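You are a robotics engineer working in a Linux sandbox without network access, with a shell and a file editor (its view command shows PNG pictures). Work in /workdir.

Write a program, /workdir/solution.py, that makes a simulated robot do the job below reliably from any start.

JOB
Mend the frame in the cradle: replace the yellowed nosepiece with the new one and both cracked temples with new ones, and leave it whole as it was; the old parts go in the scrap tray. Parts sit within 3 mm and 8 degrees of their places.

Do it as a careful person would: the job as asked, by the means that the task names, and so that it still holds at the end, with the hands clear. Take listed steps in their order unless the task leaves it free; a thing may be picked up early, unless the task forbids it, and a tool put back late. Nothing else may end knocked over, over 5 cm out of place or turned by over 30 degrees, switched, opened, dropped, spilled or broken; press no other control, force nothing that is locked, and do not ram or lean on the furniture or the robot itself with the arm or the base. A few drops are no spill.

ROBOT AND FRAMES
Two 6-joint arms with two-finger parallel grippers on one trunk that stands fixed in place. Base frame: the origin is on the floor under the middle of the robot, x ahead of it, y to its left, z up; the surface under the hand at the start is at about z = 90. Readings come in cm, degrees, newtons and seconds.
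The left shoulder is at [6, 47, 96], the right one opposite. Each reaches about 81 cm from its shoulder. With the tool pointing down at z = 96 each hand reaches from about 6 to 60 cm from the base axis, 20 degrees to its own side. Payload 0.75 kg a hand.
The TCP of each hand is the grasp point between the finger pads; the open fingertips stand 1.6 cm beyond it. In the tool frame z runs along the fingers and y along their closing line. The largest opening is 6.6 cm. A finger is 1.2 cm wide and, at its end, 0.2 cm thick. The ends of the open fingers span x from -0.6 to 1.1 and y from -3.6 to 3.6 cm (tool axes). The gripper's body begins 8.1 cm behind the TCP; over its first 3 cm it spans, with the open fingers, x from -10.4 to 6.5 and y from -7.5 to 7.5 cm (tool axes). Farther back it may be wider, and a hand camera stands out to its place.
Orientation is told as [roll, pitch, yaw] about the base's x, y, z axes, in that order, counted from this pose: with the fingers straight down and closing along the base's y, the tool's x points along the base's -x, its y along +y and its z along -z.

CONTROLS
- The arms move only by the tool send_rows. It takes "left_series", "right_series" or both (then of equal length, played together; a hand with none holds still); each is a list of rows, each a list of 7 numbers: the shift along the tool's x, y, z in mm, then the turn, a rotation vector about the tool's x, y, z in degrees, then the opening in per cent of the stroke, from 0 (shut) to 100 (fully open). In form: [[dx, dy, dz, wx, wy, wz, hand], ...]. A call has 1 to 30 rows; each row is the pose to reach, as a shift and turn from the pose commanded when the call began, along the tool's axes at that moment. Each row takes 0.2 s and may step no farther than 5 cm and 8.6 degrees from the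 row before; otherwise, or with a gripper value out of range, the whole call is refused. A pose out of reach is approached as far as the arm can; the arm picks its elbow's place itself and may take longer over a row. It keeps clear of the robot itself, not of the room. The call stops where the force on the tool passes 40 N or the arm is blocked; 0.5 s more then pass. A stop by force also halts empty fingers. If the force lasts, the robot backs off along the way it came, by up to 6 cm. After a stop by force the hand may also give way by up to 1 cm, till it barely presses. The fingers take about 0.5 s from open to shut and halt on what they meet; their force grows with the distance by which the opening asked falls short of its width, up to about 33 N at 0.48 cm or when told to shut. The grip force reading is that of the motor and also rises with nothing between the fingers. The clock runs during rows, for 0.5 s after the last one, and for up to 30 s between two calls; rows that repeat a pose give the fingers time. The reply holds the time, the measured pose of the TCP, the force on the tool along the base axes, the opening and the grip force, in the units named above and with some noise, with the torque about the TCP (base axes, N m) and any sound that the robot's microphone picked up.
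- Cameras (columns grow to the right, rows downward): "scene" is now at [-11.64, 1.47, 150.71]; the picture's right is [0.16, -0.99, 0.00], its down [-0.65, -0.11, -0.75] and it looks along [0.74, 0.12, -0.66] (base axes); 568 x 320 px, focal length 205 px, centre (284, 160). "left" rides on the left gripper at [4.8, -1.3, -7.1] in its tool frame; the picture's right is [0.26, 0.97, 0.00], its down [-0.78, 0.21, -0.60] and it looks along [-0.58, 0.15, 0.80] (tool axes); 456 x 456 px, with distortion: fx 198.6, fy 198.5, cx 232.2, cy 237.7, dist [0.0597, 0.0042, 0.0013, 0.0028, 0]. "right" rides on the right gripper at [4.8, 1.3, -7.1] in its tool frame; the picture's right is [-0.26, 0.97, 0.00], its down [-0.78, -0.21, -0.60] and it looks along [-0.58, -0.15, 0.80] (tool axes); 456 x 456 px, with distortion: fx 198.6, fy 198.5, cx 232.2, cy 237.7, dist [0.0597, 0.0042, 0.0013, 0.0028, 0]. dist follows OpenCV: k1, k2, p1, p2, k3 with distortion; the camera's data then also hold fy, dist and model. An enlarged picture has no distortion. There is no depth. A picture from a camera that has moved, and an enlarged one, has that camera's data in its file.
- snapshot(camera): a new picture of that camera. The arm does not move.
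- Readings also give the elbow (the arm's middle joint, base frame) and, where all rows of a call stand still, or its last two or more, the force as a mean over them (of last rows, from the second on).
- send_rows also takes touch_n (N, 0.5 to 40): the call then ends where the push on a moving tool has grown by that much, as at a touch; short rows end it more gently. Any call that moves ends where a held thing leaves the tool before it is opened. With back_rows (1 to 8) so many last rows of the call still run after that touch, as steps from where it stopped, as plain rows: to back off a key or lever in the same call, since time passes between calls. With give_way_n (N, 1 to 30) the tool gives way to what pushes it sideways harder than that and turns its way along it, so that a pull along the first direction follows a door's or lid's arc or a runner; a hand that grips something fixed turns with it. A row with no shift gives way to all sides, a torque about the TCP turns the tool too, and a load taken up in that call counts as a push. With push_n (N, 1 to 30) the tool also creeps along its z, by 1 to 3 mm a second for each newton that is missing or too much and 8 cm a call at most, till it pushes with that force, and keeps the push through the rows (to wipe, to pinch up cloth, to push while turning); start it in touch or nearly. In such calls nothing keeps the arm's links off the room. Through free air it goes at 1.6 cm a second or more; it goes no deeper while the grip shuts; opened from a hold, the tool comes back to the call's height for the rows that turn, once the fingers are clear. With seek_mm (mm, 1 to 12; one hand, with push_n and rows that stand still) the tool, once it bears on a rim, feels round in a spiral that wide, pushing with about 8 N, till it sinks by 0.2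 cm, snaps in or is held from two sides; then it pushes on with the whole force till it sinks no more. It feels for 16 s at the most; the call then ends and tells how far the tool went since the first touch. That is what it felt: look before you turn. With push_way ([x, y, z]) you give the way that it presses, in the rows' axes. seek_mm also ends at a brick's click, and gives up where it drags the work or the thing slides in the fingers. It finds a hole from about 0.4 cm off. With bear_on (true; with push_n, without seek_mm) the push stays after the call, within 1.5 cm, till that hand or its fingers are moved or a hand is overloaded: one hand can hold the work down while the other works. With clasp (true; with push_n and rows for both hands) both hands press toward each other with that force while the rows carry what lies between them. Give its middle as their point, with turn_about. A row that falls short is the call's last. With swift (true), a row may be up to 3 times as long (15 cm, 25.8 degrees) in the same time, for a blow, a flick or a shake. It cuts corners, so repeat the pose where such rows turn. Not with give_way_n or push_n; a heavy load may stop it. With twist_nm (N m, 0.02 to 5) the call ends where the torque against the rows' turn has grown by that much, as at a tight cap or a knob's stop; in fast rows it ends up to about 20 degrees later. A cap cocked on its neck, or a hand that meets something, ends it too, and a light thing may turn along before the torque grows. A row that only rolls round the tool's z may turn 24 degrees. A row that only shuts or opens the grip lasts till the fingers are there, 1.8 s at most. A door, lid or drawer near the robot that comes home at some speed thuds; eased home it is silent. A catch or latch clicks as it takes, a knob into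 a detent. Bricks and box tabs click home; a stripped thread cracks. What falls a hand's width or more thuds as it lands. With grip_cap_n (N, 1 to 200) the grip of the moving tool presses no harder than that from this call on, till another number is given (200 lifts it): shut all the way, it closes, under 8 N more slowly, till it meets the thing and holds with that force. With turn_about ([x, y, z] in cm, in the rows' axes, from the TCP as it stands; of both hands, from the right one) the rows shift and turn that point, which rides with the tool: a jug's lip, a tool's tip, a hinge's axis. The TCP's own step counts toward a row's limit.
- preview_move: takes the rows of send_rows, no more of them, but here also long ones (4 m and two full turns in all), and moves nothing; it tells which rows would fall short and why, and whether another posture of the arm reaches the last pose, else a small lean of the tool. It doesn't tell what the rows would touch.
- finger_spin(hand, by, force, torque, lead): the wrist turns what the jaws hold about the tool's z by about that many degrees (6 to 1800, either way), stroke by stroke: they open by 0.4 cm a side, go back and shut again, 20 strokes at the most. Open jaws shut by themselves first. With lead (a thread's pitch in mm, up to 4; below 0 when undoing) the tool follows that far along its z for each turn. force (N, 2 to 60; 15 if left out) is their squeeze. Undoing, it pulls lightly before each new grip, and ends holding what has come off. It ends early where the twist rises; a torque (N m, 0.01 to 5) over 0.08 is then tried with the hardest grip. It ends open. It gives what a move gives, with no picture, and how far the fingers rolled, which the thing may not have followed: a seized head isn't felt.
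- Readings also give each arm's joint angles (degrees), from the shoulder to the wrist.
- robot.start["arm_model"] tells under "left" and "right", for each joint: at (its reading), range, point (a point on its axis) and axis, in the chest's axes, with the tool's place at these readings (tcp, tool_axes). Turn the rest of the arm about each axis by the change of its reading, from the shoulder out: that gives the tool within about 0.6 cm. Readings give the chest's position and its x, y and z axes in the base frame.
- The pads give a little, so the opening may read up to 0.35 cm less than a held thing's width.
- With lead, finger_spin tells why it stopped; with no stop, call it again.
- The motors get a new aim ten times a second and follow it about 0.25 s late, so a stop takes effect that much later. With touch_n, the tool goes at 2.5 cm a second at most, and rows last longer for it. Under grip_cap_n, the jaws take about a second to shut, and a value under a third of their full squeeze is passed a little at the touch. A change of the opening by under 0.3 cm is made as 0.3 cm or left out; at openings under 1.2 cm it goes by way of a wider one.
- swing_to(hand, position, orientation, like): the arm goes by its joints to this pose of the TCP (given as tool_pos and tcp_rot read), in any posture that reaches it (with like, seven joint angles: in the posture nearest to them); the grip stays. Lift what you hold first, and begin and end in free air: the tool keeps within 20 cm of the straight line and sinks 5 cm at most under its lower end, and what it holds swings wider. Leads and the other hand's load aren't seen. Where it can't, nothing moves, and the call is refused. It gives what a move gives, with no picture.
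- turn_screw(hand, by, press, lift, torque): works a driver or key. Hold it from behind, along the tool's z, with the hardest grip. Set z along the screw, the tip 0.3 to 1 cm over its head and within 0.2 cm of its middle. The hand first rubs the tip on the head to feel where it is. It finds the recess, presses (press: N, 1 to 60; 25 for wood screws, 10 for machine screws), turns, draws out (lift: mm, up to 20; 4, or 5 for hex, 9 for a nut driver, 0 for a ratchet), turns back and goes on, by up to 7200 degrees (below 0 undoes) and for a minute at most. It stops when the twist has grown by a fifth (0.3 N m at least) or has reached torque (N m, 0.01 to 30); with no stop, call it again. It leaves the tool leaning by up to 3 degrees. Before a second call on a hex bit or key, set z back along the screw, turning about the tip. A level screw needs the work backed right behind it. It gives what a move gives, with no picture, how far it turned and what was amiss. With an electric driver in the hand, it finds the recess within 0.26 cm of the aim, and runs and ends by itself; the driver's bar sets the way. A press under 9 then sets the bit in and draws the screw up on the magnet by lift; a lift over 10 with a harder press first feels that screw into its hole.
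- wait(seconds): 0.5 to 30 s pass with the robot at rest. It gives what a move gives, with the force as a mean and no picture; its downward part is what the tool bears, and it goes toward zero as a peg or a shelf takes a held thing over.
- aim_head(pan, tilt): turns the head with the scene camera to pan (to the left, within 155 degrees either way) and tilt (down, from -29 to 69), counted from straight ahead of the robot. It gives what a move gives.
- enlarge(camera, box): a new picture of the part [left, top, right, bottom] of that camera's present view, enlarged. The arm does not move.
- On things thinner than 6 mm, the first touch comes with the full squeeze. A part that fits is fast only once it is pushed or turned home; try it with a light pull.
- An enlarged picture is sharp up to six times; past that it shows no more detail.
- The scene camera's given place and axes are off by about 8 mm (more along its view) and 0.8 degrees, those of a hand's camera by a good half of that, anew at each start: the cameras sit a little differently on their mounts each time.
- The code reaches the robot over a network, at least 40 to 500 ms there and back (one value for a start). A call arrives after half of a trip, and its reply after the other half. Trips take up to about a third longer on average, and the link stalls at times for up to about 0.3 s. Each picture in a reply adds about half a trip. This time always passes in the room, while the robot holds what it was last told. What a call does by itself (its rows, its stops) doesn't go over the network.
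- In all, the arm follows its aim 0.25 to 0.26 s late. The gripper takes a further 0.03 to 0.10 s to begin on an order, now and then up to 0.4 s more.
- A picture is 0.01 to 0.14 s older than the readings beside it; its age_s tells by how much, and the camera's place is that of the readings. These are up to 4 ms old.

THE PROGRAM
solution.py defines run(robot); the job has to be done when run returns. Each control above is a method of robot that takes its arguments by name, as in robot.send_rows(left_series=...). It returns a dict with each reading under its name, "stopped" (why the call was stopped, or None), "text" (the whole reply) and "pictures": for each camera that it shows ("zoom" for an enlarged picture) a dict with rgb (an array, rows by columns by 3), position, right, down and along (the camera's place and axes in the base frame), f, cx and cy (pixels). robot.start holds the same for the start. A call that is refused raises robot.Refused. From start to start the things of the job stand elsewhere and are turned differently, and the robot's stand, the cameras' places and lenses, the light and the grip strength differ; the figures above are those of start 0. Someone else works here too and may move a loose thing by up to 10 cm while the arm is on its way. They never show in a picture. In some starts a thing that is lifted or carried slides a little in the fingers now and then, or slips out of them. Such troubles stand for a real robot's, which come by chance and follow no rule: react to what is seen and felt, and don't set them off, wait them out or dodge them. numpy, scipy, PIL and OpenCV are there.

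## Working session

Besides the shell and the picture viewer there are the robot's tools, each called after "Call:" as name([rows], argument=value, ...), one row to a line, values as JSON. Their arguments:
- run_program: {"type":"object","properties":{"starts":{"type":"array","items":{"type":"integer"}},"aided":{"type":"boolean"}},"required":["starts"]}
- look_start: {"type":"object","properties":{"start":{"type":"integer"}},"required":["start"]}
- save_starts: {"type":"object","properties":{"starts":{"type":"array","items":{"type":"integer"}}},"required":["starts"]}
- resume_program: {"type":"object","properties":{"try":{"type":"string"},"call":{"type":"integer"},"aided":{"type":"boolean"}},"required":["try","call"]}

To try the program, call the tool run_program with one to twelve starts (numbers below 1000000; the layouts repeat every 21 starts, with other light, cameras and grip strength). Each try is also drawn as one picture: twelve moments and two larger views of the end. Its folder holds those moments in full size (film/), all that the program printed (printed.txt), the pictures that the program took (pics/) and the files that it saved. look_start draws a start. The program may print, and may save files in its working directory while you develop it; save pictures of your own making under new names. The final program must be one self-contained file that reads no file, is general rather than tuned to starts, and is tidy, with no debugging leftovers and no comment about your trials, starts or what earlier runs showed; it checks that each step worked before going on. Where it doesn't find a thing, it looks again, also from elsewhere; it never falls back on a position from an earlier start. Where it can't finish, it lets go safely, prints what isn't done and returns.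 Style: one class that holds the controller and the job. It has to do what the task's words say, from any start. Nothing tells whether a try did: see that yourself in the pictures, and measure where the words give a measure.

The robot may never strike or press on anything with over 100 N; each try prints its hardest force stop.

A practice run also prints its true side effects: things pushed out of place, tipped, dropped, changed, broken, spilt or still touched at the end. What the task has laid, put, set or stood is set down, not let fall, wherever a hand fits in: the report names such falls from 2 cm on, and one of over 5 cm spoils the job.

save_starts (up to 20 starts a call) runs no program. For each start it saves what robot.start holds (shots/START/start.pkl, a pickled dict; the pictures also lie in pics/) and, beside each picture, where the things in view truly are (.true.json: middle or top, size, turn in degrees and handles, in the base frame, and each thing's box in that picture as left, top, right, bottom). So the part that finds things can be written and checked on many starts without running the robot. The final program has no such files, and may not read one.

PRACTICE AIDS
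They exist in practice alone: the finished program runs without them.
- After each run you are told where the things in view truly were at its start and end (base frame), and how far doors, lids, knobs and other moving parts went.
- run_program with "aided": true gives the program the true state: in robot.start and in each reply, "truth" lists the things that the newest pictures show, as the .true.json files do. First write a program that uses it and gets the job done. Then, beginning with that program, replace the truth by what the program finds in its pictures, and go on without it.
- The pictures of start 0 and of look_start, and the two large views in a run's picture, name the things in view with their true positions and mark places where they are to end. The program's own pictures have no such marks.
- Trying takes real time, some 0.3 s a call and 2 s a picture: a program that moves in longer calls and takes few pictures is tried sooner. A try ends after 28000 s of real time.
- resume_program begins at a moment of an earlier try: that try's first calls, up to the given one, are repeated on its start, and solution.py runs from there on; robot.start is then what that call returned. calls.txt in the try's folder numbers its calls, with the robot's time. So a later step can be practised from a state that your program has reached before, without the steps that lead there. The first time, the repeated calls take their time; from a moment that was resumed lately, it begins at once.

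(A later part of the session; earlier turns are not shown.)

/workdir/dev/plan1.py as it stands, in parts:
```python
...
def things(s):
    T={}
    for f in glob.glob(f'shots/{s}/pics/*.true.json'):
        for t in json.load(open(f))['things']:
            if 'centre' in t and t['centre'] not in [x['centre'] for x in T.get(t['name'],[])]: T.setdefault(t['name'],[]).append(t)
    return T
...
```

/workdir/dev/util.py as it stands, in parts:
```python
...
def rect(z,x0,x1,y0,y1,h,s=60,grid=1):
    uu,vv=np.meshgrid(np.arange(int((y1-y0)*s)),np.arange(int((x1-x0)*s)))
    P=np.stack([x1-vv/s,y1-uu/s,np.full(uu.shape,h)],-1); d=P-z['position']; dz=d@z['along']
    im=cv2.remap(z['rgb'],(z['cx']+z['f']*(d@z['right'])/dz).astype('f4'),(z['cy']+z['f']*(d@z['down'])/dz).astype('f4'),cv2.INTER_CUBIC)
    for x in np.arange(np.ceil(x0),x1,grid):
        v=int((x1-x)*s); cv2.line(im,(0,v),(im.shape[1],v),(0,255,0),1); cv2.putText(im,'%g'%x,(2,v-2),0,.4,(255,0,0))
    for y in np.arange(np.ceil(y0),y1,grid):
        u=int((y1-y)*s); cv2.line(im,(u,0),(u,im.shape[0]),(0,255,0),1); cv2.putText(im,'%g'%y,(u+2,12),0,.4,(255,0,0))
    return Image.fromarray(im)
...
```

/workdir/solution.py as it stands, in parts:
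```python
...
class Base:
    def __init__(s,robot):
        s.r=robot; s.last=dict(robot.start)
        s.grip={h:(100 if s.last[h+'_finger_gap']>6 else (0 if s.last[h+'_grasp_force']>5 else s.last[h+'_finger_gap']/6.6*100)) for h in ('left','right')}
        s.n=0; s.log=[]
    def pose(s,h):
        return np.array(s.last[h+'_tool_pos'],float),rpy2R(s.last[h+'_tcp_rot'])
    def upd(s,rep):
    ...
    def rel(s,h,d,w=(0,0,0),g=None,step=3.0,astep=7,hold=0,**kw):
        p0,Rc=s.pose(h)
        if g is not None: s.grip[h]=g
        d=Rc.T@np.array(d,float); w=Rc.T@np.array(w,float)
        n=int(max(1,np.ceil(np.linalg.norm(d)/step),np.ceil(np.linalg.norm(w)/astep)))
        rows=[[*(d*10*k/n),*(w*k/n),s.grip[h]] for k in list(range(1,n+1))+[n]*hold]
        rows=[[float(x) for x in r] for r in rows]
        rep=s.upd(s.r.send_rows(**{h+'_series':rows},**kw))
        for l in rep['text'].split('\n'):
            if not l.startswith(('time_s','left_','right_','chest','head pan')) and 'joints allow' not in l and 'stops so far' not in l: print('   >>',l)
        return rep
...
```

```bash
cd /workdir; cat > src/a_geo.py <<'E'
"""Mend the spectacle frame in the cradle: a new nosepiece and two new temples.

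Lengths are in cm, angles in degrees, poses are 4 x 4 matrices.  The motors' readings are
off by centimetres and degrees, so every hand measures its own error against the work with
its camera before it touches anything.
"""
from itertools import product
from types import SimpleNamespace as Bag

import cv2
import numpy as np
from scipy.spatial.transform import Rotation

# ------------------------------------------------------------------------------ poses

X, Y, Z = np.eye(3)


def turn(vector):
    """Rotation matrices of rotation vectors."""
    vector = np.asarray(vector, float)
    matrix = Rotation.from_rotvec(vector.reshape(-1, 3), degrees=True).as_matrix()
    return matrix.reshape(vector.shape + (3,))


def about(axis, degrees):
    return turn(np.multiply.outer(degrees, axis))


def angle(R):
    return Rotation.from_matrix(R[:3, :3]).as_rotvec(degrees=True)


def pose(R=np.eye(3), p=(0, 0, 0)):
    T = np.zeros(np.broadcast_shapes(np.shape(R)[:-2], np.shape(p)[:-1]) + (4, 4))
    T[..., :3, :3], T[..., :3, 3], T[..., 3, 3] = R, p, 1
    return T


def shift(p):
    return pose(p=p)


def inv(T):
    return np.linalg.inv(T)


def put(T, points):
    """The points as the pose, or each of a stack of poses, places them."""
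    points = np.asarray(points, float)
    place = T[:3, 3] if T.ndim == 2 else T[:, None, :3, 3]
    return points @ np.swapaxes(T[..., :3, :3], -1, -2) + place


def length(v):
    return np.linalg.norm(v, axis=-1)


def heading(v):
    return np.degrees(np.arctan2(v[..., 1], v[..., 0]))


def lean(T):
    """How far the z axis of a pose is from upright."""
    return np.degrees(np.arccos(np.clip(T[..., 2, 2], -1, 1)))


# ------------------------------------------------------------------------------- arms

HANDS = ("left", "right")
OTHER = {"left": "right", "right": "left"}
SHOULDER = {"left": np.array([6, 47, 96.0]), "right": np.array([6, -47, 96.0])}
UPPER_ARM, FOREARM, WRIST, CRANK = 30.594, 30.0, 19.98, 11.31
LOWEST = np.array([-170, -95, 27, -168, 12, -170])
HIGHEST = np.array([170, 66, 160, 168, 120, 170])
SLACK = np.array([0.3, 0.65, 0.3, 0.25, 0.2, 0.25])     # half the dead band of each joint
STROKE = 6.6
FINGERTIP = np.array([0.33, 0, 1.6])
FINGERS_DOWN = np.diag([-1.0, 1, -1])


def pointing(yaw, tilt, spin=0):
    """Hand axes: the fingers lean by tilt towards yaw and are rolled by spin."""
    return about(Z, yaw) @ about(-Y, tilt) @ FINGERS_DOWN @ about(Z, spin)


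def tips_at(point, R, depth=0):
    """The hand's pose whose fingertips reach past the point by depth."""
    return pose(R, point - R @ (FINGERTIP - depth * Z))


def joints_for(hand, T):
    """Inverse kinematics; a pose out of reach gives a straight elbow."""
    R = T[..., :3, :3]
    w = T[..., :3, 3] - WRIST * R[..., 2] - SHOULDER[hand]
    cosine = ((w * w).sum(-1) - UPPER_ARM ** 2 - FOREARM ** 2) / (2 * UPPER_ARM * FOREARM)
    bend = np.arccos(np.clip(cosine, -1, 1))
    lift = np.arctan2(length(w[..., :2]), w[..., 2]) - np.arctan2(
        FOREARM * np.sin(bend), UPPER_ARM + FOREARM * np.cos(bend))
    lift, bend = np.degrees(lift), np.degrees(bend)
    M = np.swapaxes(about(Z, heading(w)) @ about(Y, lift + bend), -1, -2) @ R
    roll = heading(M[..., 2, :2] * (-1, 1))
    return np.stack([heading(w), lift - CRANK, bend + CRANK, heading(M[..., 2]), lean(M), roll], -1)


def links_at(hand, q):
    """Forward kinematics: the poses of the forearm (at the elbow) and of the hand."""
    q = np.moveaxis(np.asarray(q, float), -1, 0)
    waist = about(Z, q[0])
    elbow = SHOULDER[hand] + UPPER_ARM * (waist @ about(Y, q[1] + CRANK))[..., 2]
    forearm = waist @ about(Y, q[1] + q[2]) @ about(Z, q[3])
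    R = forearm @ about(Y, q[4]) @ about(Z, q[5])
    return pose(forearm, elbow), pose(R, elbow + FOREARM * forearm[..., 2] + WRIST * R[..., 2])


def hand_at(hand, q):
    return links_at(hand, q)[1]


def reserve(hand, T):
    """Degrees left to the nearest joint limit; below zero where the pose can't be taken."""
    q = joints_for(hand, T)
    return np.minimum(q - LOWEST, HIGHEST - q).min(-1)


# ------------------------------------------------------------------- solids and clearance

CORNERS = np.array(list(product((-1.0, 1.0), repeat=3)))
BEVELS = np.array([v / length(v) for v in (CORNERS[1:] + 1) / 2])
EDGES = [(i, i | bit) for i in range(8) for bit in (1, 2, 4) if not i & bit]
FACES = np.array([[i for i in range(8) if bool(i & bit) == side][:3]
                  for bit in (1, 2, 4) for side in (False, True)])


def block(middle, size, bevel=0, R=np.eye(3)):
    """The corners of a box, with rounded edges if a bevel is given."""
    points = CORNERS * (np.array(size) / 2 - bevel)
    if bevel:
        points = (points[:, None] + CORNERS[:, None] * BEVELS * bevel * 1.04).reshape(-1, 3)
    return points @ R.T + middle


def span(x0, x1, y0, y1, z0, z1, bevel=0):
    low, high = np.array([x0, y0, z0]), np.array([x1, y1, z1])
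    return block((low + high) / 2, high - low, bevel)


def wedge(back, front):
    """Corners between two rectangles, each given as x0, x1, y0, y1, z."""
    return np.array([(r[i], r[2 + j], r[4]) for i in (0, 1) for j in (0, 1) for r in (back, front)])


def placed(T, pieces):
    return [put(T, piece) for piece in pieces]


def solid(boxes):
    """Six-sided boxes as their planes, their corners and points along their edges."""
    boxes = np.array(boxes)
    a, b, c = np.moveaxis(boxes[:, FACES], 2, 0)
    normal = np.cross(b - a, c - a)
    normal *= (np.sign(((a - boxes.mean(1)[:, None]) * normal).sum(2)) / length(normal))[..., None]
    planes = np.concatenate([normal, -(normal * a).sum(2, keepdims=True)], 2)
    edges = [np.linspace(box[i], box[j], int(min(length(box[i] - box[j]), 20) / 1.1) + 2)[1:-1]
             for box in boxes for i, j in EDGES]
    corners = boxes.reshape(-1, 3)
    return Bag(planes=planes.swapaxes(0, 1).astype("f4"), corners=corners,
               points=np.concatenate(edges + [corners]))


def distance(points, body):
    """The least distance of each row of points from a solid."""
    points = points.astype("f4")
    outside = points @ body.planes[0, :, :3].T + body.planes[0, :, 3]
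    for plane in body.planes[1:]:
        np.maximum(outside, points @ plane[:, :3].T + plane[:, 3], out=outside)
    return outside.min((-1, -2))


def clearance(mover, poses, room):
    """The gap between the room and a solid at each of its poses."""
    chunks = np.array_split(poses, len(poses) // 40 + 1)
    return np.concatenate([np.minimum(distance(put(T, mover.points), room),
                                      distance(put(inv(T), room.corners), mover)) for T in chunks])


def fingertip_shape(gap):
    finger = wedge((-1.85, 1.75, 0.43, 2.15, -3), (-0.17, 0.83, 0, 0.15, 1.6)) + gap / 2 * Y
    return [finger, finger * (1, -1, 1)]


def hand_shape(hand, gap):
    """Everything of a hand behind its fingertips."""
    root = wedge((-2.8, 3, 0.4, 2.5, -7.5), (-1.85, 1.75, 0.43, 2.15, -3)) + gap / 2 * Y
    lens = -1.4 if hand == "left" else 1.4
    return [root, root * (1, -1, 1),
            span(-2.6, 3.3, -7.6, 7.6, -10.4, -7.5), span(-3.7, 1.5, -2.1, 2.1, -14, -10),
            span(-10.7, -3.5, -2.3, 2.3, -14.4, -9.8), span(-2.8, 2.8, -3, 3, -22.5, -14),
            span(3.3, 6.6, lens - 1.3, lens + 1.3, -9.5, -6.9)]


FOREARM_SHAPE = span(-3, 3, -3, 3, 0, FOREARM + 2)


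E
cat > src/c_vision.py <<'E'
# ------------------------------------------------------------------------------ pictures


def view_of(picture, correction=np.eye(4)):
    """An undistorted picture with the corrected pose of its camera."""
    axes = np.stack([picture["right"], picture["down"], picture["along"]], 1)
    T = correction @ pose(Rotation.from_matrix(axes).as_matrix(), picture["position"])
    image = cv2.GaussianBlur(picture["rgb"].astype("f4"), (0, 0), 0.8)
    return Bag(T=T, image=image, size=np.array(image.shape[1::-1]), f=picture["f"],
               centre=np.array([picture["cx"], picture["cy"]], float), masks={})


def pixels(view, points):
    local = put(inv(view.T), points)
    return local[..., :2] / np.maximum(local[..., 2:], 0.3) * view.f + view.centre


def rays(view, uv):
    uv = (np.asarray(uv, float) - view.centre) / view.f
    ray = np.concatenate([uv, np.ones(uv.shape[:-1] + (1,))], -1) @ view.T[:3, :3].T
    return ray / length(ray)[..., None]


def on_level(view, uv, z):
    """Where the pixels' rays meet a level plane."""
    ray = rays(view, uv)
    return view.T[:3, 3] + ray * (z - view.T[2, 3]) / ray[..., 2:]


def mask(view, colour):
    """How well each pixel has the colour, from 0 to 1."""
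    if colour not in view.masks:
        r, g, b = np.moveaxis(view.image, 2, 0)
        share = {
            "blue": lambda: ((b - np.maximum(r, g)) / (b + 12) - 0.28) / 0.14,
            "green": lambda: ((g - np.maximum(r, b)) / (g + 12) - 0.10) / 0.08,
            "red": lambda: ((r - np.maximum(g, b)) / (r + 12) - 0.30) / 0.15,
            "yellow": lambda: ((np.minimum(r, 1.3 * g) - b) / (r + 12) - 0.45) / 0.15,
            "black": lambda: (75 - view.image.max(2)) / 20,
        }[colour]()
        view.masks[colour] = np.clip(share, 0, 1).astype("f4")
    return view.masks[colour]


def sample(image, uv):
    uv = np.asarray(uv, "f4")
    return cv2.remap(image, uv[..., 0], uv[..., 1], cv2.INTER_LINEAR, borderMode=cv2.BORDER_REPLICATE)


def cover(view, pieces, scale=1):
    """The pixels that convex pieces cover."""
    canvas = np.zeros(np.round(view.size[::-1] * scale).astype(int), "u1")
    for piece in pieces:
        if ((piece - view.T[:3, 3]) @ view.T[:3, 2]).min() > 0.5:
            hull = cv2.convexHull(((pixels(view, piece) + 0.5) * scale - 0.5).astype("f4"))
            cv2.fillConvexPoly(canvas, np.round(hull * 16).astype("i4"), 1, shift=4)
    return canvas


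def outline(view, pieces, hide=(), step=4):
    """Samples along the silhouette: points, their pixels and the outward normals."""
    found = [np.zeros((0, 7))]
    for piece in pieces:
        depth = (piece - view.T[:3, 3]) @ view.T[:3, 2]
        uv = pixels(view, piece)
        if depth.min() < 0.5 or (uv.max(0) < 0).any() or (uv.min(0) > view.size).any():
            continue
        a = cv2.convexHull(uv.astype("f4"), returnPoints=False)[:, 0]
        b = np.roll(a, -1)
        side = length(uv[b] - uv[a]) + 1e-9
        way = np.r_[0, np.cumsum(side)]
        along = np.arange(step / 2, way[-1], step)
        i = np.searchsorted(way, along) - 1
        a, b, t = a[i], b[i], ((along - way[i]) / side[i])[:, None]
        deep = t * depth[a, None] / (t * depth[a, None] + (1 - t) * depth[b, None])
        normal = (uv[b] - uv[a])[:, ::-1] * (1, -1) / side[i, None]
        found.append(np.c_[piece[a] + deep * (piece[b] - piece[a]), uv[a] + t * (uv[b] - uv[a]), normal])
    found = np.concatenate(found)
    found = found[((found[:, 3:5] > 3) & (found[:, 3:5] < view.size - 4)).all(1)]
    u, v = np.round(found[:, 3:5] + 2 * found[:, 5:]).astype(int).T
    covered = cover(view, pieces) | cv2.dilate(cover(view, hide), np.ones((7, 7), "u1"))
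    return np.split(found[covered[v, u] == 0], (3, 5), axis=1)


def nearest_edges(view, uv, normal, reach, colour):
    """Along each normal: the offset of the best edge out of the colour, and its strength."""
    steps = np.arange(-int(reach) - 5, int(reach) + 6.0)
    line = uv[:, None] + steps[:, None] * normal[:, None]
    seen = sample(view.image, line)
    slope = np.zeros(seen.shape[:2])
    slope[:, 1:-1] = length(seen[:, 2:] - seen[:, :-2])
    strength = slope / (slope + 25) * ((line > 0) & (line < view.size - 1)).all(2)
    if colour:
        share = sample(mask(view, colour), line)
        strength[:, 3:-3] *= np.clip(share[:, :-6] - share[:, 6:], 0, 1)
    nearness = np.exp(-0.5 * (steps / max(0.8 * reach, 1.5)) ** 2)
    rows = np.arange(len(uv))
    best = (strength * nearness)[:, 5:-5].argmax(1) + 5
    weight = strength[rows, best]
    best += slope[rows[:, None], best[:, None] + np.arange(-2, 3)].argmax(1) - 2
    around = best[:, None] + np.arange(-2, 3)
    peak = np.maximum(slope[rows[:, None], around] - 0.5 * slope[rows, best, None], 0) + 1e-6
    return (peak * steps[around]).sum(1) / peak.sum(1), np.where(weight > 0.15, weight, 0)


def fit(pieces, T, views, colour, spread, reaches=(16, 10, 6, 4, 3, 3), prior=None, pivot=None):
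    """Move a shape from the pose T until its silhouette lies on the edges in the views.

    Spread tells how far (three shifts, three turns) it may be from the prior pose.  Returns
    the pose, the share of the silhouette that was matched and the number of matches.
    """
    prior = T if prior is None else prior
    pivot = np.concatenate(pieces).mean(0) if pivot is None else pivot
    for reach in reaches:
        middle, terms = put(T, pivot), []
        for view in views:
            points, uv, normal = outline(view, placed(T, pieces), getattr(view, "hide", ()))
            if len(points):
                local = put(inv(view.T), points)
                across = np.c_[normal, -(normal * local[:, :2]).sum(1) / local[:, 2]]
                gain = view.f / local[:, 2:] * across @ view.T[:3, :3].T
                terms.append(np.c_[gain, np.radians(np.cross(points - middle, gain)),
                                   np.c_[nearest_edges(view, uv, normal, reach, colour)]])
        if not terms:
            return T, 0, 0
        terms = np.concatenate(terms)
        J, offset, weight = terms[:, :6], terms[:, 6], terms[:, 7]
        back = np.r_[put(prior, pivot) - middle, angle(prior @ inv(T))]
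        spring = np.diag((6 + reach ** 2 / 2) / np.square(spread))
        step = np.zeros(6)
        for width in (1, 0.6, 0.4, 0.3, 0.3):
            w = weight / (1 + ((offset - J @ step) / max(0.7, reach * width)) ** 2)
            step = np.linalg.solve(J.T @ (J * w[:, None]) + spring, J.T @ (w * offset) + spring @ back)
        T = shift(middle + step[:3]) @ pose(turn(step[3:])) @ shift(-middle) @ T
    matched = (weight > 0) & (np.abs(offset - J @ step) < 1.5)
    return T, matched.mean(), matched.sum()


def slide(pieces, T, view, colour, reach, rolls=(-6, -3, 0, 3, 6), scales=(0.9, 0.95, 1, 1.05, 1.1)):
    """Rough search: the pose near T whose silhouette covers the colour best."""
    scale = 0.35
    border = int(reach * scale) + 1
    field = cv2.resize(mask(view, colour), tuple(np.round(view.size * scale).astype(int)),
                       interpolation=cv2.INTER_AREA)
    field = np.pad(field - 0.25, border)
    eye, middle = view.T[:3, 3], put(T, np.concatenate(pieces).mean(0))
    best = (-np.inf, T, np.zeros(2))
    for roll, far in product(rolls, scales):
        R = about((middle - eye) / length(middle - eye), roll)
        trial = shift(eye + (middle - eye) * far) @ pose(R) @ shift(-middle) @ T
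        stencil = cover(view, placed(trial, pieces), scale).astype("f4")
        if stencil.any():
            _, score, _, at = cv2.minMaxLoc(cv2.matchTemplate(field, stencil, cv2.TM_CCORR))
            if score / np.sqrt(stencil.sum()) > best[0]:
                best = (score / np.sqrt(stencil.sum()), trial, (np.array(at) - border) / scale)
    uv = np.clip(pixels(view, middle), 0, view.size)
    swing = turn(np.degrees(np.cross(rays(view, uv), rays(view, uv + best[2]))))
    return shift(eye) @ pose(swing) @ shift(-eye) @ best[1]


E
```

```text
(no output)
```

```bash
cd /workdir; cat > src/b_shapes.py <<'E'
# ------------------------------------------------------------------------------ the work

FP=dict(cy=3.32,a=1.88,b=2.36,n=3.55,r=.235,rz=.23,z=1.42,cx=0.,ex0=.35,ex1=1.6,ey0=5.7,ey1=6.8,ez0=1.2,ez1=1.7,er=.08,sx=1.0,sy=6.35,sw=1.1,st=.8,sz=2.5,bx0=.35,bx1=1.45,bz0=1.2,bz1=1.65,br=.08,nx=.9,nw=.8,nt=1.,nz=2.3)
def frame_shape(p=FP):
    N=32; t=np.arange(N+1)*2*np.pi/N; c,s=np.cos(t),np.sin(t); e=2/p['n']
    C=np.c_[p['a']*np.sign(c)*abs(c)**e,p['b']*np.sign(s)*abs(s)**e,0*t]
    D=np.c_[np.sign(c)*abs(c)**(2-e)/p['a'],np.sign(s)*abs(s)**(2-e)/p['b'],0*t]; D/=np.linalg.norm(D,axis=1)[:,None]
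    u=np.arange(16)*np.pi/8
    ring=C[:,None]+D[:,None]*(p['r']*np.cos(u))[:,None]+np.outer(p['rz']*np.sin(u),[0,0,1])+[p['cx'],p['cy'],p['z']]
    half=[np.r_[ring[i],ring[i+1]] for i in range(N)]
    half+=[span(p['ex0'],p['ex1'],p['ey0'],p['ey1'],p['ez0'],p['ez1'],p['er']),span(p['sx']-p['sw']/2,p['sx']+p['sw']/2,p['sy']-p['st']/2,p['sy']+p['st']/2,1.6,p['sz'])]
    return half+[P*[1,-1,1] for P in half]+[span(p['bx0'],p['bx1'],-1.1,1.1,p['bz0'],p['bz1'],p['br']),span(p['nx']-p['nw']/2,p['nx']+p['nw']/2,-p['nt']/2,p['nt']/2,1.6,p['nz'])]
NP=dict(bx=.7,by=1.3,h=1.,br=.1,wl=1.7,wt=.35,wa=20.,wx=-.65,wy=.75,wr=.1,wz=0.,wh=1.,px=.35,py=.5,pl=.55)
def nose_shape(p=NP):
    out=[block([0,0,p['h']/2],[p['bx'],p['by'],p['h']],p['br'])]
    for s in (1,-1): out.append(block([p['wx'],s*p['wy'],p['h']/2+p['wz']],[p['wl'],p['wt'],p['wh']],p['wr'],about(Z,-s*p['wa'])))
    return out+[span(-p['px']/2,p['px']/2,-p['py']/2,p['py']/2,-p['pl'],.1)]
TP=dict(w=.76,t=.4,l=9.5,r=.05,ea=35.,el=4.,ew=.7,pw=.5,pt=.26,pl=.6,et=.4,er=.1)
def temple_shape(p=TP):
    R=about(Y,-p['ea'])
    return [block([0,0,p['l']/2],[p['w'],p['t'],p['l']],p['r']),block(np.array([0,0,p['l']])+R[:,2]*p['el']/2,[p['ew'],p['et'],p['el']],p['er'],R),span(-p['pw']/2,p['pw']/2,-p['pt']/2,p['pt']/2,-p['pl'],.1)]
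FRAME, NOSE, TEMPLE = frame_shape(), nose_shape(), temple_shape()
TEMPLE_BULK = temple_shape({**TP,'r':0,'er':0})[:2]
NOSE_BULK = [span(-1.55,.4,-1.2,1.2,-.55,1)]
SEATS = {"left": shift((1.0, 6.35, 2.5)), "right": shift((1.0, -6.35, 2.5)), "nose": shift((0.9, 0, 2.35))}
CRADLE_BULK = [span(-3.2, 3.2, -9.8, 9.8, 0, 0.5), span(-3.2, 3.2, -7.8, 7.8, 0, 1.7)]
TRAY_BULK = [span(-9.5, 9.5, y - 0.2, y + 0.2, 0, 3.5) for y in (-5.3, 5.3)] + [span(x - 0.2, x + 0.2, -5.5, 5.5, 0, 3.5) for x in (-9.3, 9.3)]
BENCH = 90.0


E
cat > src/d_core.py <<'E'
# ------------------------------------------------------------------------------- the job


class Stuck(Exception):
    """A step has failed for good."""


class Mender:
    def __init__(self, robot):
        self.robot = robot
        self.now = dict(robot.start)
        self.error = {hand: np.zeros(6) for hand in HANDS}      # true minus read joint angles
        self.mount = {hand: np.eye(4) for hand in HANDS}        # error of the camera's place
        self.slack = {hand: SLACK.copy() for hand in HANDS}
        self.lead = {hand: np.zeros(6) for hand in HANDS}       # command minus read joint angles
        self.opening = {hand: STROKE for hand in HANDS}
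        self.load = {hand: None for hand in HANDS}              # the part in each hand
        self.things = {}                                        # boxes to keep clear of, by name
        self.frame = None

    # ---- readings

    def call(self, control, **arguments):
        reply = getattr(self.robot, control)(**arguments)
        self.now.update(reply)
        return reply

    def reading(self, hand):
        R = Rotation.from_euler("xyz", self.now[hand + "_tcp_rot"], degrees=True).as_matrix()
        return pose(R @ FINGERS_DOWN, self.now[hand + "_tool_pos"])

    def joints(self, hand):
        return joints_for(hand, self.reading(hand)) + self.error[hand]

    def hand(self, hand):
        return hand_at(hand, self.joints(hand))

    def gap(self, hand):
        return self.now[hand + "_finger_gap"]

    # ---- motion

    def send(self, hand, steps, **options):
        """Rows to poses that are given in the axes of the hand's last command."""
        share = float(100 * self.opening[hand] / STROKE)
        rows = [[*map(float, T[:3, 3] * 10), *map(float, angle(T)), share] for T in steps]
        return self.call("send_rows", **{hand + "_series": rows}, **options)

    def play(self, hand, path, free=True, **options):
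        """Follow true joint angles, commanding each joint ahead by its dead band."""
        for part in np.array_split(path, (len(path) + 29) // 30):
            begin, before, slack = self.joints(hand), self.lead[hand], self.slack[hand]
            lead, anchor, aims = before, begin, []
            for q in part:
                moves = np.abs(q - anchor) > (0.04, 0.04, 0.05, 0.1, 0.1, 0.1)
                lead = np.where(moves, np.sign(q - anchor) * slack, lead)
                anchor = np.where(moves, q, anchor)
                aims.append(anchor + lead)
            origin = hand_at(hand, begin + before - self.error[hand])
            reply = self.send(hand, inv(origin) @ hand_at(hand, aims - self.error[hand]), **options)
            if reply["stopped"]:
                self.lead[hand] = np.zeros(6)
                return reply
            end = self.joints(hand)
            went = (end - begin) * np.sign(lead) > 0.15
            if free and np.abs(end - begin).max() < 12:
                short = np.clip((anchor - end) * np.sign(lead), -0.5, 0.5)
                turned = went & (lead * before < -0.8 * slack ** 2)
                self.slack[hand] = np.clip(slack + 0.15 * turned * short, 0.3 * SLACK, 2 * SLACK)
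            self.lead[hand] = np.clip(np.where(went, lead * 2, aims[-1] - end), -self.slack[hand], self.slack[hand])
        return reply

    def line(self, hand, goal, step=1.5, **options):
        """Move straight to a pose."""
        T = self.hand(hand)
        way, swing = goal[:3, 3] - T[:3, 3], angle(goal @ inv(T))
        t = np.linspace(0, 1, int(max(length(way) / step, length(swing) / 5)) + 2)[1:, None]
        poses = pose(turn(t * swing) @ T[:3, :3], T[:3, 3] + t * way)
        return self.play(hand, joints_for(hand, poses), **options)

    def settle(self, hand, goal, within=0.2, tries=4, point=FINGERTIP):
        """Move straight to a pose and correct until a point of the hand is there."""
        for _ in range(tries):
            if self.line(hand, goal)["stopped"]:
                return False
            if length(put(self.hand(hand), point) - put(goal, point)) < within:
                return True
        return False

    def fingers(self, hand, opening, **options):
        self.opening[hand] = opening
        return self.send(hand, [np.eye(4)] * 2, **options)

    # ---- keeping clear

    def body(self, hand, opening=None, load=None):
        opening = self.opening[hand] if opening is None else opening
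        load = load or self.load[hand]
        boxes = hand_shape(hand, opening) + fingertip_shape(opening)
        return boxes + (placed(load.pose, load.bulk) if load else [])

    def arm(self, hand, T=None, **state):
        forearm, T = links_at(hand, self.joints(hand) if T is None else joints_for(hand, T))
        return placed(T, self.body(hand, **state)) + [put(forearm, FOREARM_SHAPE)]

    def room(self, *without):
        return [box for name, boxes in self.things.items() if name not in without for box in boxes]

    def gaps(self, hand, q, body, room):
        """The clearance of the hand and its forearm at each row of joint angles."""
        forearm, T = links_at(hand, q)
        axis = put(forearm, np.outer(np.arange(0, FOREARM + 1, 3), Z))
        return np.minimum(clearance(body, T, room), distance(axis, room) - 3.5)

    def between(self, hand, a, b):
        """Joint angles from a to b in steps that make good rows."""
        T = hand_at(hand, np.linspace(a, b, 9))
        way = length(np.diff(T[:, :3, 3], axis=0)).max()
        swing = max(length(angle(U @ inv(V))) for U, V in zip(T[1:], T))
        return np.linspace(a, b, int(8 * max(way / 2.8, swing / 6, np.abs(b - a).max() / 64)) + 2)[1:]

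    def route(self, hand, goal, margin):
        """Joint angles of a way to the goal that keeps the margin, except near its ends."""
        body, room = solid(self.body(hand)), solid(self.room() + self.arm(OTHER[hand]))
        ends = np.array([self.joints(hand), joints_for(hand, goal)])
        poses, tight = hand_at(hand, ends), self.gaps(hand, ends, body, room)

        def free(a, b):
            q = np.linspace(a, b, 2 * len(self.between(hand, a, b)) + 1)
            away = length(hand_at(hand, q)[:, None, :3, 3] - poses[:, :3, 3])
            need = np.minimum((tight - 0.2 + 0.15 * away).min(1), margin)
            return (self.gaps(hand, q, body, room) >= need).all()

        stops = []
        for q, T in zip(ends, poses):
            inward = (SHOULDER[hand] - T[:3, 3]) * (1, 1, 0) / length(SHOULDER[hand] - T[:3, 3])
            near = np.array([shift(up * Z - back * T[:3, 2] + home * inward) @ T
                             for up, back, home in product((0, 5, 11, 19), (0, 5, 11), (0, 9))])
            stops.append([q] + list(joints_for(hand, near[1:][reserve(hand, near[1:]) > -3])))
        weight = np.array([3, 3, 2, 1, 1, 0.5])
        pairs = sorted(product(*map(range, map(len, stops))), key=lambda ij: length(weight * np.diff(
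            [ends[0], stops[0][ij[0]], stops[1][ij[1]], ends[1]], axis=0)).sum())
        open_leg = [[free(end, q) for q in near] for end, near in zip(ends, stops)]
        for i, j in pairs:
            if open_leg[0][i] and open_leg[1][j] and free(stops[0][i], stops[1][j]):
                corners = [ends[0], stops[0][i], stops[1][j], ends[1]]
                return np.concatenate([self.between(hand, a, b) for a, b in zip(corners, corners[1:])])
        return None

    def travel(self, hand, goal):
        """Go to a pose in free air round everything that is known."""
        for margin in (3.5, 2.2):
            path = self.route(hand, goal, margin)
            if path is not None:
                if self.play(hand, path)["stopped"]:
                    raise Stuck(f"the {hand} arm was stopped on its way")
                return
        raise Stuck(f"the {hand} arm has no free way")

    # ---- seeing

    def camera(self, hand):
        """The pose of a hand's camera as the robot believes it."""
        side = 1 if hand == "left" else -1
        axes = [(0.256 * side, 0.967, 0), (-0.776, 0.205 * side, -0.597), (-0.577, 0.153 * side, 0.802)]
        return pose(np.transpose(axes), (4.8, -1.3 * side, -7.1))

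    def look(self, hand, points, border=14):
        """An enlarged picture from a hand's camera that takes in the points."""
        lens = self.robot.start["pictures"][hand]
        local = put(inv(self.hand(hand) @ self.mount[hand] @ self.camera(hand)), np.reshape(points, (-1, 3)))
        uv = local[:, :2] / np.maximum(local[:, 2:], 0.5)
        uv = uv * (1 + lens["dist"][0] * np.minimum((uv * uv).sum(1, keepdims=True), 3))
        picture = self.enlarge(hand, uv * lens["f"] + (lens["cx"], lens["cy"]), border)
        view = view_of(picture, self.hand(hand) @ self.mount[hand] @ inv(self.reading(hand)))
        view.hide = placed(self.hand(hand), fingertip_shape(self.gap(hand)) + hand_shape(hand, self.gap(hand))[:2])
        return view

    def enlarge(self, camera, uv, border):
        size = np.array(self.robot.start["pictures"][camera]["rgb"].shape[1::-1])
        low, high = np.clip(uv.min(0), 0, size), np.clip(uv.max(0), 0, size)
        half = size / 2 * np.clip(((high - low + 2 * border) / size).max(), 1 / 6, 1)
        middle = np.clip((low + high) / 2, half, size - half)
        box = [int(v) for v in np.r_[middle - half, middle + half]]
        return self.call("enlarge", camera=camera, box=box)["pictures"]["zoom"]

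    def calibrate(self, hand):
        """Measure where the camera sits from the open fingers in its picture."""
        T, shape = self.hand(hand), fingertip_shape(self.gap(hand))
        view = self.look(hand, put(T, [FINGERTIP + 3.3 * Y, FINGERTIP - 3.3 * Y]), 45)
        view.hide, view.T = (), inv(T) @ view.T
        rough = slide(shape, np.eye(4), view, "black", view.f / 5, (0,), np.arange(0.8, 1.21, 0.025))
        seen, share, _ = fit(shape, shift(put(rough, FINGERTIP) - FINGERTIP), [view], "black",
                             (1, 1, 1, 0.3, 0.3, 0.3), prior=np.eye(4), pivot=view.T[:3, 3])
        if share > 0.5:
            self.mount[hand] = inv(seen) @ self.mount[hand]
        return share > 0.5

    def correct(self, hand, seen, known):
        """Take up the hand's error, given that a thing seen at one pose is known to be at another."""
        move = known @ inv(seen)
        self.error[hand] += joints_for(hand, move @ self.hand(hand)) - self.joints(hand)
        return move

    def locate(self, hand, rough=True, points=None):
        """Measure the hand against the frame; returns the corrected view, or None."""
        points = put(self.frame, span(-2.2, 2.2, -7, 7, 1.2, 2.5)) if points is None else points
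        view = self.look(hand, points, 30 if rough else 10)
        seen = slide(FRAME, self.frame, view, "blue", view.f / 5) if rough else self.frame
        seen, share, count = fit(FRAME, seen, [view], "blue", (2, 2, 2, 6, 6, 6))
        if share < 0.45 or count < 80:
            return None
        move = self.correct(hand, seen, self.frame)
        view.T, view.hide = move @ view.T, placed(move, view.hide)
        return view

    def watching(self, hand, point, R, far):
        """The hand's pose that shows a point from that far, clear of the fingers."""
        sight = np.array([-0.2, 0.08 if hand == "left" else -0.08, 0.976])
        return pose(R, point - R @ (self.camera(hand)[:3, 3] + sight * far))
E
cat > dev/hooks.py <<'E'


# ---- development hooks
import pickle, json, time
from PIL import Image
np.set_printoptions(precision=2, suppress=True, linewidth=170)
_call = Mender.call
def call(self, control, **a):
    rep = _call(self, control, **a)
    self.ncall = getattr(self, 'ncall', 0) + 1
    if 'pictures' in rep and 'zoom' in rep['pictures']: self.pic = rep['pictures']['zoom']
    for l in rep['text'].split('\n'):
        if control != 'enlarge' and not l.startswith(('time_s', 'left_', 'right_', 'chest', 'head pan')) and 'joints allow' not in l and 'stops so far' not in l: print('   >>', self.ncall, l[:230])
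    return rep
Mender.call = call
_fit = fit
def fit(*a, **k):
    r = _fit(*a, **k); fit.last = r[1:]; return r
def truth(self, name): return [t for t in self.now.get('truth', []) if name in t['name'] and 'centre' in t]
def draw(view, pieces, im=None, col=(255, 0, 0)):
    im = np.clip(view.image, 0, 255).astype('u1') if im is None else im
    for u in outline(view, pieces, getattr(view, 'hide', ()), 3)[1]: im[int(round(u[1])), int(round(u[0]))] = col
    return im
def setup(m, x, y, news):
    m.frame = shift((x, y, 90)); m.things['bench'] = [span(26, 90, y - 60, y + 70, 80, 90)]
    m.things['back'] = [span(x + 13, x + 40, y - 30, y + 50, 90, 95), span(x + 24, x + 40, y - 30, y + 50, 90, 118)]
    m.things['cradle'] = placed(m.frame, CRADLE_BULK); m.things['tray'] = placed(m.frame @ shift((-.5, 18.5, 0)), TRAY_BULK)
    for s in ('left', 'right'): m.things[s] = placed(m.frame @ SEATS[s], TEMPLE_BULK)
    m.things['nose'] = placed(m.frame @ SEATS['nose'], NOSE_BULK)
    m.spares = [pose(about(Z, yaw + 90), (a, b, 91.6)) @ shift((1.15, 0, 0)) for a, b, yaw in news]
    for i, T in enumerate(m.spares): m.things[f'spare{i}'] = placed(T, TEMPLE_BULK + [span(-.8, .8, -.6, .6, -1.6, 1.8)])
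E
cat > dev/mk.sh <<'E'
cat src/a_geo.py src/b_shapes.py src/c_vision.py src/d_core.py $(ls src/e_*.py 2>/dev/null) dev/hooks.py > solution.py; cp solution.py dev/S.py; cat >> solution.py
E
bash dev/mk.sh <<'E'
def run(robot):
    m=Mender(robot); setup(m,40,-1,[(39.6,-15.2,-103),(38.5,-19.9,-103)]); rng=np.random.default_rng(0); log=[]
    for h in HANDS: print(h,m.calibrate(h),fit.last,m.mount[h][:3,3],angle(m.mount[h]))
    park={'left':pose(pointing(-50,10),(28,25,118)),'right':pose(pointing(50,10),(28,-28,118))}
    for h in HANDS: m.travel(h,park[h])
    for h in HANDS:
        k=0; body=solid(m.body(h)); room=solid(m.room()+m.arm(OTHER[h]))
        while k<14:
            a=(rng.uniform(-110,30)*(1 if h=='left' else -1),rng.uniform(10,65),rng.choice([0,0,0,90,-90,140]))
            T=m.watching(h,np.array([40,-1,91.5]),pointing(*a),rng.uniform(17,26))
            if reserve(h,T)<3 or m.gaps(h,joints_for(h,T)[None],body,room)[0]<3.5: continue
            k+=1; t=time.time(); m.travel(h,T); t=time.time()-t; e=[length(put(m.hand(h),FINGERTIP)-put(T,FINGERTIP))]
            for i in range(3): m.line(h,T); e.append(length(put(m.hand(h),FINGERTIP)-put(T,FINGERTIP)))
            before=m.hand(h); v=m.locate(h); print(h,np.array(a),'%.1f'%t,np.array(e),'%.2f %d'%fit.last,'jump',m.hand(h)[:3,3]-before[:3,3],m.error[h])
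            if v: log.append((h,m.reading(h),m.hand(h),m.pic,v.T,m.lead[h].copy()))
        print(m.slack[h]); m.travel(h,park[h])
    pickle.dump(log,open('log.pkl','wb'))
E
```

```text
(no output)
```

Call:
run_program(starts=[0])

```text
start 0: the program ran to its end; ended at 255 s after 151 calls; force stops 0; side effects: none; picture: runs/012_start0/film.png
truly, at the start (base frame, cm): glasses front middle [40.0, -1.0, 91.8], turned -90.0 degrees; new nosepiece middle [49.3, -25.4, 90.6], turned 81.0 degrees; new temple middle [39.6, -15.2, 97.9], turned -103.0 degrees; new temple middle [38.5, -19.9, 97.9], turned -103.0 degrees; cracked temple middle [39.9, 5.4, 98.9], turned -90.0 degrees; cracked temple middle [39.9, -7.3, 98.9], turned -90.0 degrees; scrap tray top [39.5, 17.5, 90.4], turned -90.0 degrees; spares board middle [35.6, -16.8, 91.7], turned -103.0 degrees; scrap tray middle [39.5, 17.5, 91.7], turned -90.0 degrees; blue round glasses left temple middle [55.4, -14.5, 92.9], turned to 0.0 degrees (shut 85.0, open 0.0); optical screwdriver middle [54.7, 17.4, 90.5], turned -84.0 degrees; glasses middle [62.0, -22.0, 92.5], turned 0.0 degrees; job tray middle [62.0, -14.0, 92.1], turned 0.0 degrees; right bench top drawer middle [41.6, -2.0, 77.3], slid to -0.0 (shut 0.0, open 29.0); black glasses case lid middle [57.0, 36.0, 94.6], turned to -0.0 degrees (shut 0.0, open 105.0); blue round glasses right temple middle [68.6, -14.5, 92.9], turned to 0.0 degrees (shut 85.0, open 0.0)
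truly, at the end (base frame, cm): glasses front middle [40.0, -1.0, 91.8], turned -90.0 degrees; new nosepiece middle [49.3, -25.4, 90.6], turned 81.0 degrees; new temple middle [39.6, -15.2, 97.9], turned -103.0 degrees; new temple middle [38.5, -19.9, 97.9], turned -103.0 degrees; yellowed nosepiece middle [40.2, -1.0, 92.6], turned -90.0 degrees; cracked temple middle [39.9, 5.4, 98.9], turned -90.0 degrees; cracked temple middle [39.9, -7.3, 98.9], turned -90.0 degrees; scrap tray top [39.5, 17.5, 90.4], turned -90.0 degrees; spares board middle [35.6, -16.8, 91.7], turned -103.0 degrees; scrap tray middle [39.5, 17.5, 91.7], turned -90.0 degrees; black glasses case lid middle [57.0, 36.0, 94.6], turned to -0.0 degrees (shut 0.0, open 105.0); optical screwdriver middle [54.7, 17.4, 90.5], turned -84.0 degrees; blue round glasses left temple middle [55.4, -14.5, 92.9], turned to 0.0 degrees (shut 85.0, open 0.0); glasses case middle [57.0, 36.0, 91.4], turned -90.0 degrees; glasses middle [62.0, -22.0, 92.5], turned 0.0 degrees
truly, parts that move: blue round glasses left temple turns from 85 (shut) to 0 (open) degrees: 0 at the start, 0 to 0 on the way, 0 at the end; right bench top drawer slides from 0 (shut) to 290 (open) mm: -0 at the start, -0 to -0 on the way, -0 at the end; black glasses case lid turns from 0 (shut) to 105 (open) degrees: -0 at the start, -0 to -0 on the way, -0 at the end; blue round glasses right temple turns from 85 (shut) to 0 (open) degrees: 0 at the start, 0 to 0 on the way, 0 at the end; right bench third drawer slides from 0 (shut) to 290 (open) mm: 0 at the start, 0 to 0 on the way, 0 at the end; nose pad pliers arm turns from 0 (shut) to 25 (open) degrees: -0 at the start, -0 to -0 on the way, -0 at the end
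 328 jump [ 0.21 -0.03  0.36] [ 1.05 -0.73 -0.39 -4.44 -0.49  1.05]
left [-27.94  40.47   0.  ] 3.3 [0.12 0.34 0.17 0.21] 0.77 311 jump [-0.12  0.2  -0.36] [ 0.39 -1.16  1.54 -1.55 -1.59 -1.37]
left [-22.29  62.75   0.  ] 1.6 [0.13 0.07 0.06 0.11] 0.67 249 jump [ 0.07 -0.16  0.09] [ 0.06 -0.41  0.6  -1.66 -0.15 -1.39]
left [13.38 38.09 90.  ] 3.6 [0.26 0.3  0.08 0.29] 0.67 257 jump [ 0.25 -0.04  0.19] [ 0.55 -0.31 -0.33 -2.5  -0.15 -0.57]
left [ 3.73 46.73 90.  ] 1.4 [0.35 0.12 0.07 0.26] 0.73 283 jump [-0.22  0.23 -0.14] [ 0.22 -1.74  2.56 -1.86 -2.03 -1.65]
left [ -5.25  57.34 140.  ] 1.9 [0.37 0.18 0.1  0.08] 0.75 310 jump [ 0.21 -0.26  0.09] [ 0.34 -0.95  1.08 -2.14 -1.26 -1.12]
[0.22 0.78 0.45 0.1  0.18 0.1 ]
right [ 29.03  20.68 -90.  ] 2.4 [0.92 0.29 0.22 0.28] 0.55 212 jump [ 0.39 -0.93 -0.  ] [-3.23  1.01 -2.61  6.45  4.15 -1.53]
right [43.88 60.19  0.  ] 3.8 [0.68 0.28 0.29 0.22] 0.51 166 jump [-2.72  0.12 -0.3 ] [ 0.59 -0.93 -1.47 15.43  4.6  -9.14]
right [-11.64  44.87 140.  ] 6.2 [0.21 0.18 0.16 0.07] 0.11 45 jump [0. 0. 0.] [ 0.59 -0.93 -1.47 15.43  4.6  -9.14]
right [41.56 64.38 90.  ] 4.0 [0.77 0.26 0.21 0.13] 0.52 194 jump [ 0.    0.22 -0.24] [-0.47 -0.66 -0.78  9.13  2.85 -4.63]
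right [-2.13 36.47  0.  ] 8.6 [0.28 0.19 0.29 0.09] 0.75 372 jump [ 2.66 -0.67  0.49] [-2.23 -0.25 -0.6   4.8   1.6  -0.44]
right [ -0.48  53.96 -90.  ] 2.8 [0.18 0.09 0.06 0.13] 0.54 195 jump [-0.33 -0.1  -0.16] [-1.57 -0.31  0.41  3.66  1.73  1.17]
right [ 5.79 56.85  0.  ] 2.6 [0.28 0.04 0.13 0.11] 0.62 248 jump [0.22 0.14 0.15] [-1.85 -0.35  0.21  3.52  1.22  0.86]
right [11.47 55.16  0.  ] 1.2 [0.12 0.12 0.25 0.22] 0.61 230 jump [ 0.05 -0.05  0.04] [-2.   -0.46  0.17  3.82  1.14  0.54]
right [-10.93  48.59 140.  ] 5.4 [0.13 0.15 0.34 0.16] 0.71 312 jump [ 0.01 -0.19  0.21] [-2.34 -0.46 -0.81  5.08  2.16 -1.16]
right [  2.53  41.39 140.  ] 1.3 [0.26 0.23 0.24 0.09] 0.65 279 jump [ 0.27 -0.02  0.08] [-3.11 -0.24 -1.93  6.84  2.55 -2.66]
right [14.23 55.31  0.  ] 5.2 [0.21 0.03 0.04 0.03] 0.58 215 jump [-0.62  0.29 -0.31] [-2.07 -0.46 -0.05  4.08  1.15  0.3 ]
right [ -5.63  39.27 -90.  ] 2.4 [0.09 0.04 0.18 0.16] 0.56 211 jump [-0.19 -0.16 -0.07] [-2.15 -0.43 -0.34  4.93  1.89 -0.1 ]
right [ 4.57 34.16  0.  ] 2.6 [0.11 0.07 0.08 0.08] 0.63 257 jump [ 0.05  0.01 -0.11] [-2.13 -0.86  0.73  4.52  0.7   0.08]
right [-10.81  41.04   0.  ] 1.3 [0.39 0.11 0.11 0.12] 0.73 314 jump [-0.07  0.09 -0.01] [-1.9  -0.31 -0.03  4.09  1.39  0.27]
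[0.2  0.51 0.29 0.09 0.06 0.19]
```

```bash
cd /workdir; cat > dev/t4.py <<'E'
import sys; sys.path.insert(0,'dev')
from S import *
from scipy.optimize import least_squares
L=pickle.load(open('runs/012_start0/log.pkl','rb'))
def grav(h,q):
    fa,T=links_at(h,q); w=fa[:3,3]+FOREARM*fa[:3,2]; A=about(Z,q[0]); e=fa[:3,3]
    ax=[Z,A[:,1],A[:,1],fa[:3,2],fa[:3,1],T[:3,2]]; pt=[SHOULDER[h],SHOULDER[h],e,w,w,w]
    ms=[(.8,(SHOULDER[h]+e)/2,1),(.8,(e+w)/2,2),(.9,put(T,[-.5,0,-12]),5)]
    return np.array([sum(np.cross(c-pt[j],[0,0,-9.8*m])@ax[j]/100 for m,c,k in ms if k>=j) for j in range(6)])
for h in HANDS:
    D=[l for l in L if l[0]==h]; Q=np.array([joints_for(h,l[1]) for l in D]); G=np.array([grav(h,q) for q in Q]); M=np.array([l[2] for l in D]); lead=np.sign([l[5] for l in D])
    print(h,'raw',np.array([np.r_[put(l[2],FINGERTIP)-put(l[1],FINGERTIP),angle(l[2]@inv(l[1]))] for l in D]).std(0))
    for name in ('const','grav','grav+cam','grav+lead'):
        def res(x,sh=False):
            d=x[:6]+(G*x[6:12] if 'grav' in name else 0)+(lead*x[18:24] if 'lead' in name else 0); P=hand_at(h,Q+d)
            if 'cam' in name: P=P@pose(turn(x[12:15]),x[15:18])
            r=np.array([np.r_[put(a,FINGERTIP)-put(b,FINGERTIP),angle(a@inv(b))] for a,b in zip(P,M)])
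            return r if sh else np.r_[(r/[.1,.1,.1,.5,.5,.5]).ravel(),x/3]
        r=least_squares(res,np.zeros(24),loss='soft_l1'); print(name,res(r.x,True).std(0),r.x[np.abs(r.x)>1e-4])
    print(np.c_[Q,res(r.x,True)].round(1))
E
python3 dev/t4.py
```

```text
left raw [0.14 0.16 0.26 0.39 0.87 0.38]
const [0.19 0.07 0.14 0.3  0.94 0.29] [ 0.33 -0.7   0.71 -2.03 -0.76 -1.  ]
grav [0.15 0.06 0.09 0.31 1.09 0.3 ] [ 0.33 -1.07  1.45 -1.01 -0.79 -1.04  0.04 -0.18  2.02  0.49 -0.08]
grav+cam [0.15 0.06 0.07 0.24 0.79 0.24] [ 0.65 -0.52 -0.08 -2.02 -0.74 -0.31  0.02  0.09  0.74  0.77 -0.22  0.01 -0.76 -0.31  0.09 -0.01 -0.28]
grav+lead [0.15 0.06 0.1  0.3  1.06 0.32] [ 0.34 -1.07  1.51 -1.23 -0.8  -1.01  0.04 -0.2   1.62  0.43 -0.12  0.02 -0.01  0.03  0.01  0.06  0.07]
[[ -85.4   34.2   71.9   61.6   81.5 -103.9   -0.     0.    -0.    -0.2    0.5   -0.1]
 [ -77.1   20.4   75.2   40.7   72.8   13.8   -0.    -0.1    0.     0.6   -0.7    0.6]
 [ -76.8   19.5   87.5   50.7   60.    57.6   -0.1   -0.    -0.1    0.3   -1.5    0.3]
 [ -66.4   18.    69.6   22.1   72.  -131.8   -0.5    0.    -0.3   -0.2   -2.9   -0.2]
 [ -87.2   34.8   63.6   58.3   85.3  -97.3    0.     0.     0.1   -0.3    0.6    0. ]
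 [ -85.8    9.   110.7   75.8   55.1 -107.3    0.1    0.1    0.    -0.     0.5   -0.1]
 [ -80.1   45.6   49.3   56.6   91.2  -95.3    0.    -0.     0.    -0.5    0.7   -0.5]
 [ -82.5   33.4   76.    65.    76.2 -103.1    0.     0.     0.    -0.2    0.6   -0.1]
 [ -74.7   27.1   77.8   47.1   63.7   57.3   -0.1    0.    -0.1    0.1   -1.9    0. ]
 [ -72.4    8.5   93.2   39.    53.4  -59.2    0.    -0.1    0.1    0.4    0.1    0.2]
 [ -79.5   15.1  107.9   83.    50.5 -110.7    0.     0.     0.    -0.1    0.5   -0.4]
 [ -79.    44.1   30.6   41.1  103.2    8.6    0.     0.    -0.     0.1   -0.6   -0.1]
 [ -83.5   30.2   65.4   49.5   84.8   -0.5    0.1   -0.2    0.     0.4    0.1    0.6]
 [ -81.7   29.    83.9   65.2   68.5   37.6    0.1    0.    -0.     0.3   -0.2    0.2]]
right raw [0.4  0.26 0.5  0.43 1.38 1.37]
const [0.3  0.1  0.18 0.42 0.86 0.44] [-1.95 -0.25 -0.32  4.18  1.74  0.1 ]
grav [0.25 0.09 0.13 0.44 1.01 0.59] [-2.03 -1.14 -1.73  3.51  1.51  0.01  0.1   0.41  1.7   1.01 -0.88]
grav+cam [0.22 0.08 0.08 0.46 0.84 0.53] [-2.21 -1.   -0.89  4.01  1.6  -0.11  0.08  0.16  1.01  1.57 -1.04 -0.24 -0.3  -0.11  0.09  0.15 -0.09]
grav+lead [0.24 0.09 0.11 0.46 1.   0.59] [-2.04 -1.2  -1.6   3.58  1.49 -0.    0.1   0.38  1.56  1.19 -0.78  0.02  0.06  0.02  0.    0.02  0.06]
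[[  60.6   21.5   66.   -11.1   75.4  -57.4   -0.2   -0.     0.    -0.1   -2.7   -0.2]
 [  70.7  -10.3  136.  -101.4   16.3  108.7    0.7   -0.    -0.1    1.2   -1.     1.9]
 [  69.9   -8.   137.1 -121.6   22.5 -139.9    0.2   -0.    -0.     0.8    0.4    1.1]
 [  76.    27.7   62.   -44.8   81.3   83.8   -0.1   -0.1   -0.    -0.1   -0.3   -0.2]
 [  87.2   24.2   83.   -60.7   75.1   11.2    0.2    0.1    0.1    0.1    0.8    0.2]
 [  79.8   22.9   90.8  -67.4   61.5  101.1    0.1   -0.1    0.    -0.2    0.6   -0.1]
 [  86.    14.3   97.8  -64.7   63.2   98.9   -0.1   -0.     0.    -0.1    0.4   -0.2]
 [  80.7   33.5   67.7  -52.9   81.6 -122.9   -0.1    0.2   -0.2    0.6   -0.7    0.2]
 [  77.1   22.    80.1  -47.2   68.2 -134.8   -0.3    0.1   -0.3    0.3   -2.     0.3]
 [  87.3   11.4  103.6  -68.4   58.7  101.8   -0.1   -0.     0.    -0.1    0.2   -0.1]
 [  79.8   28.6   62.5  -43.3   84.4   -5.3    0.1    0.1    0.    -0.    -0.6    0.2]
 [  73.8   23.5   68.9  -37.3   73.9   71.8    0.    -0.     0.1   -0.5   -0.2   -0.3]
 [  77.9   35.6   54.6  -45.6   86.9   87.3    0.    -0.1   -0.    -0.2    0.4   -0. ]]
```

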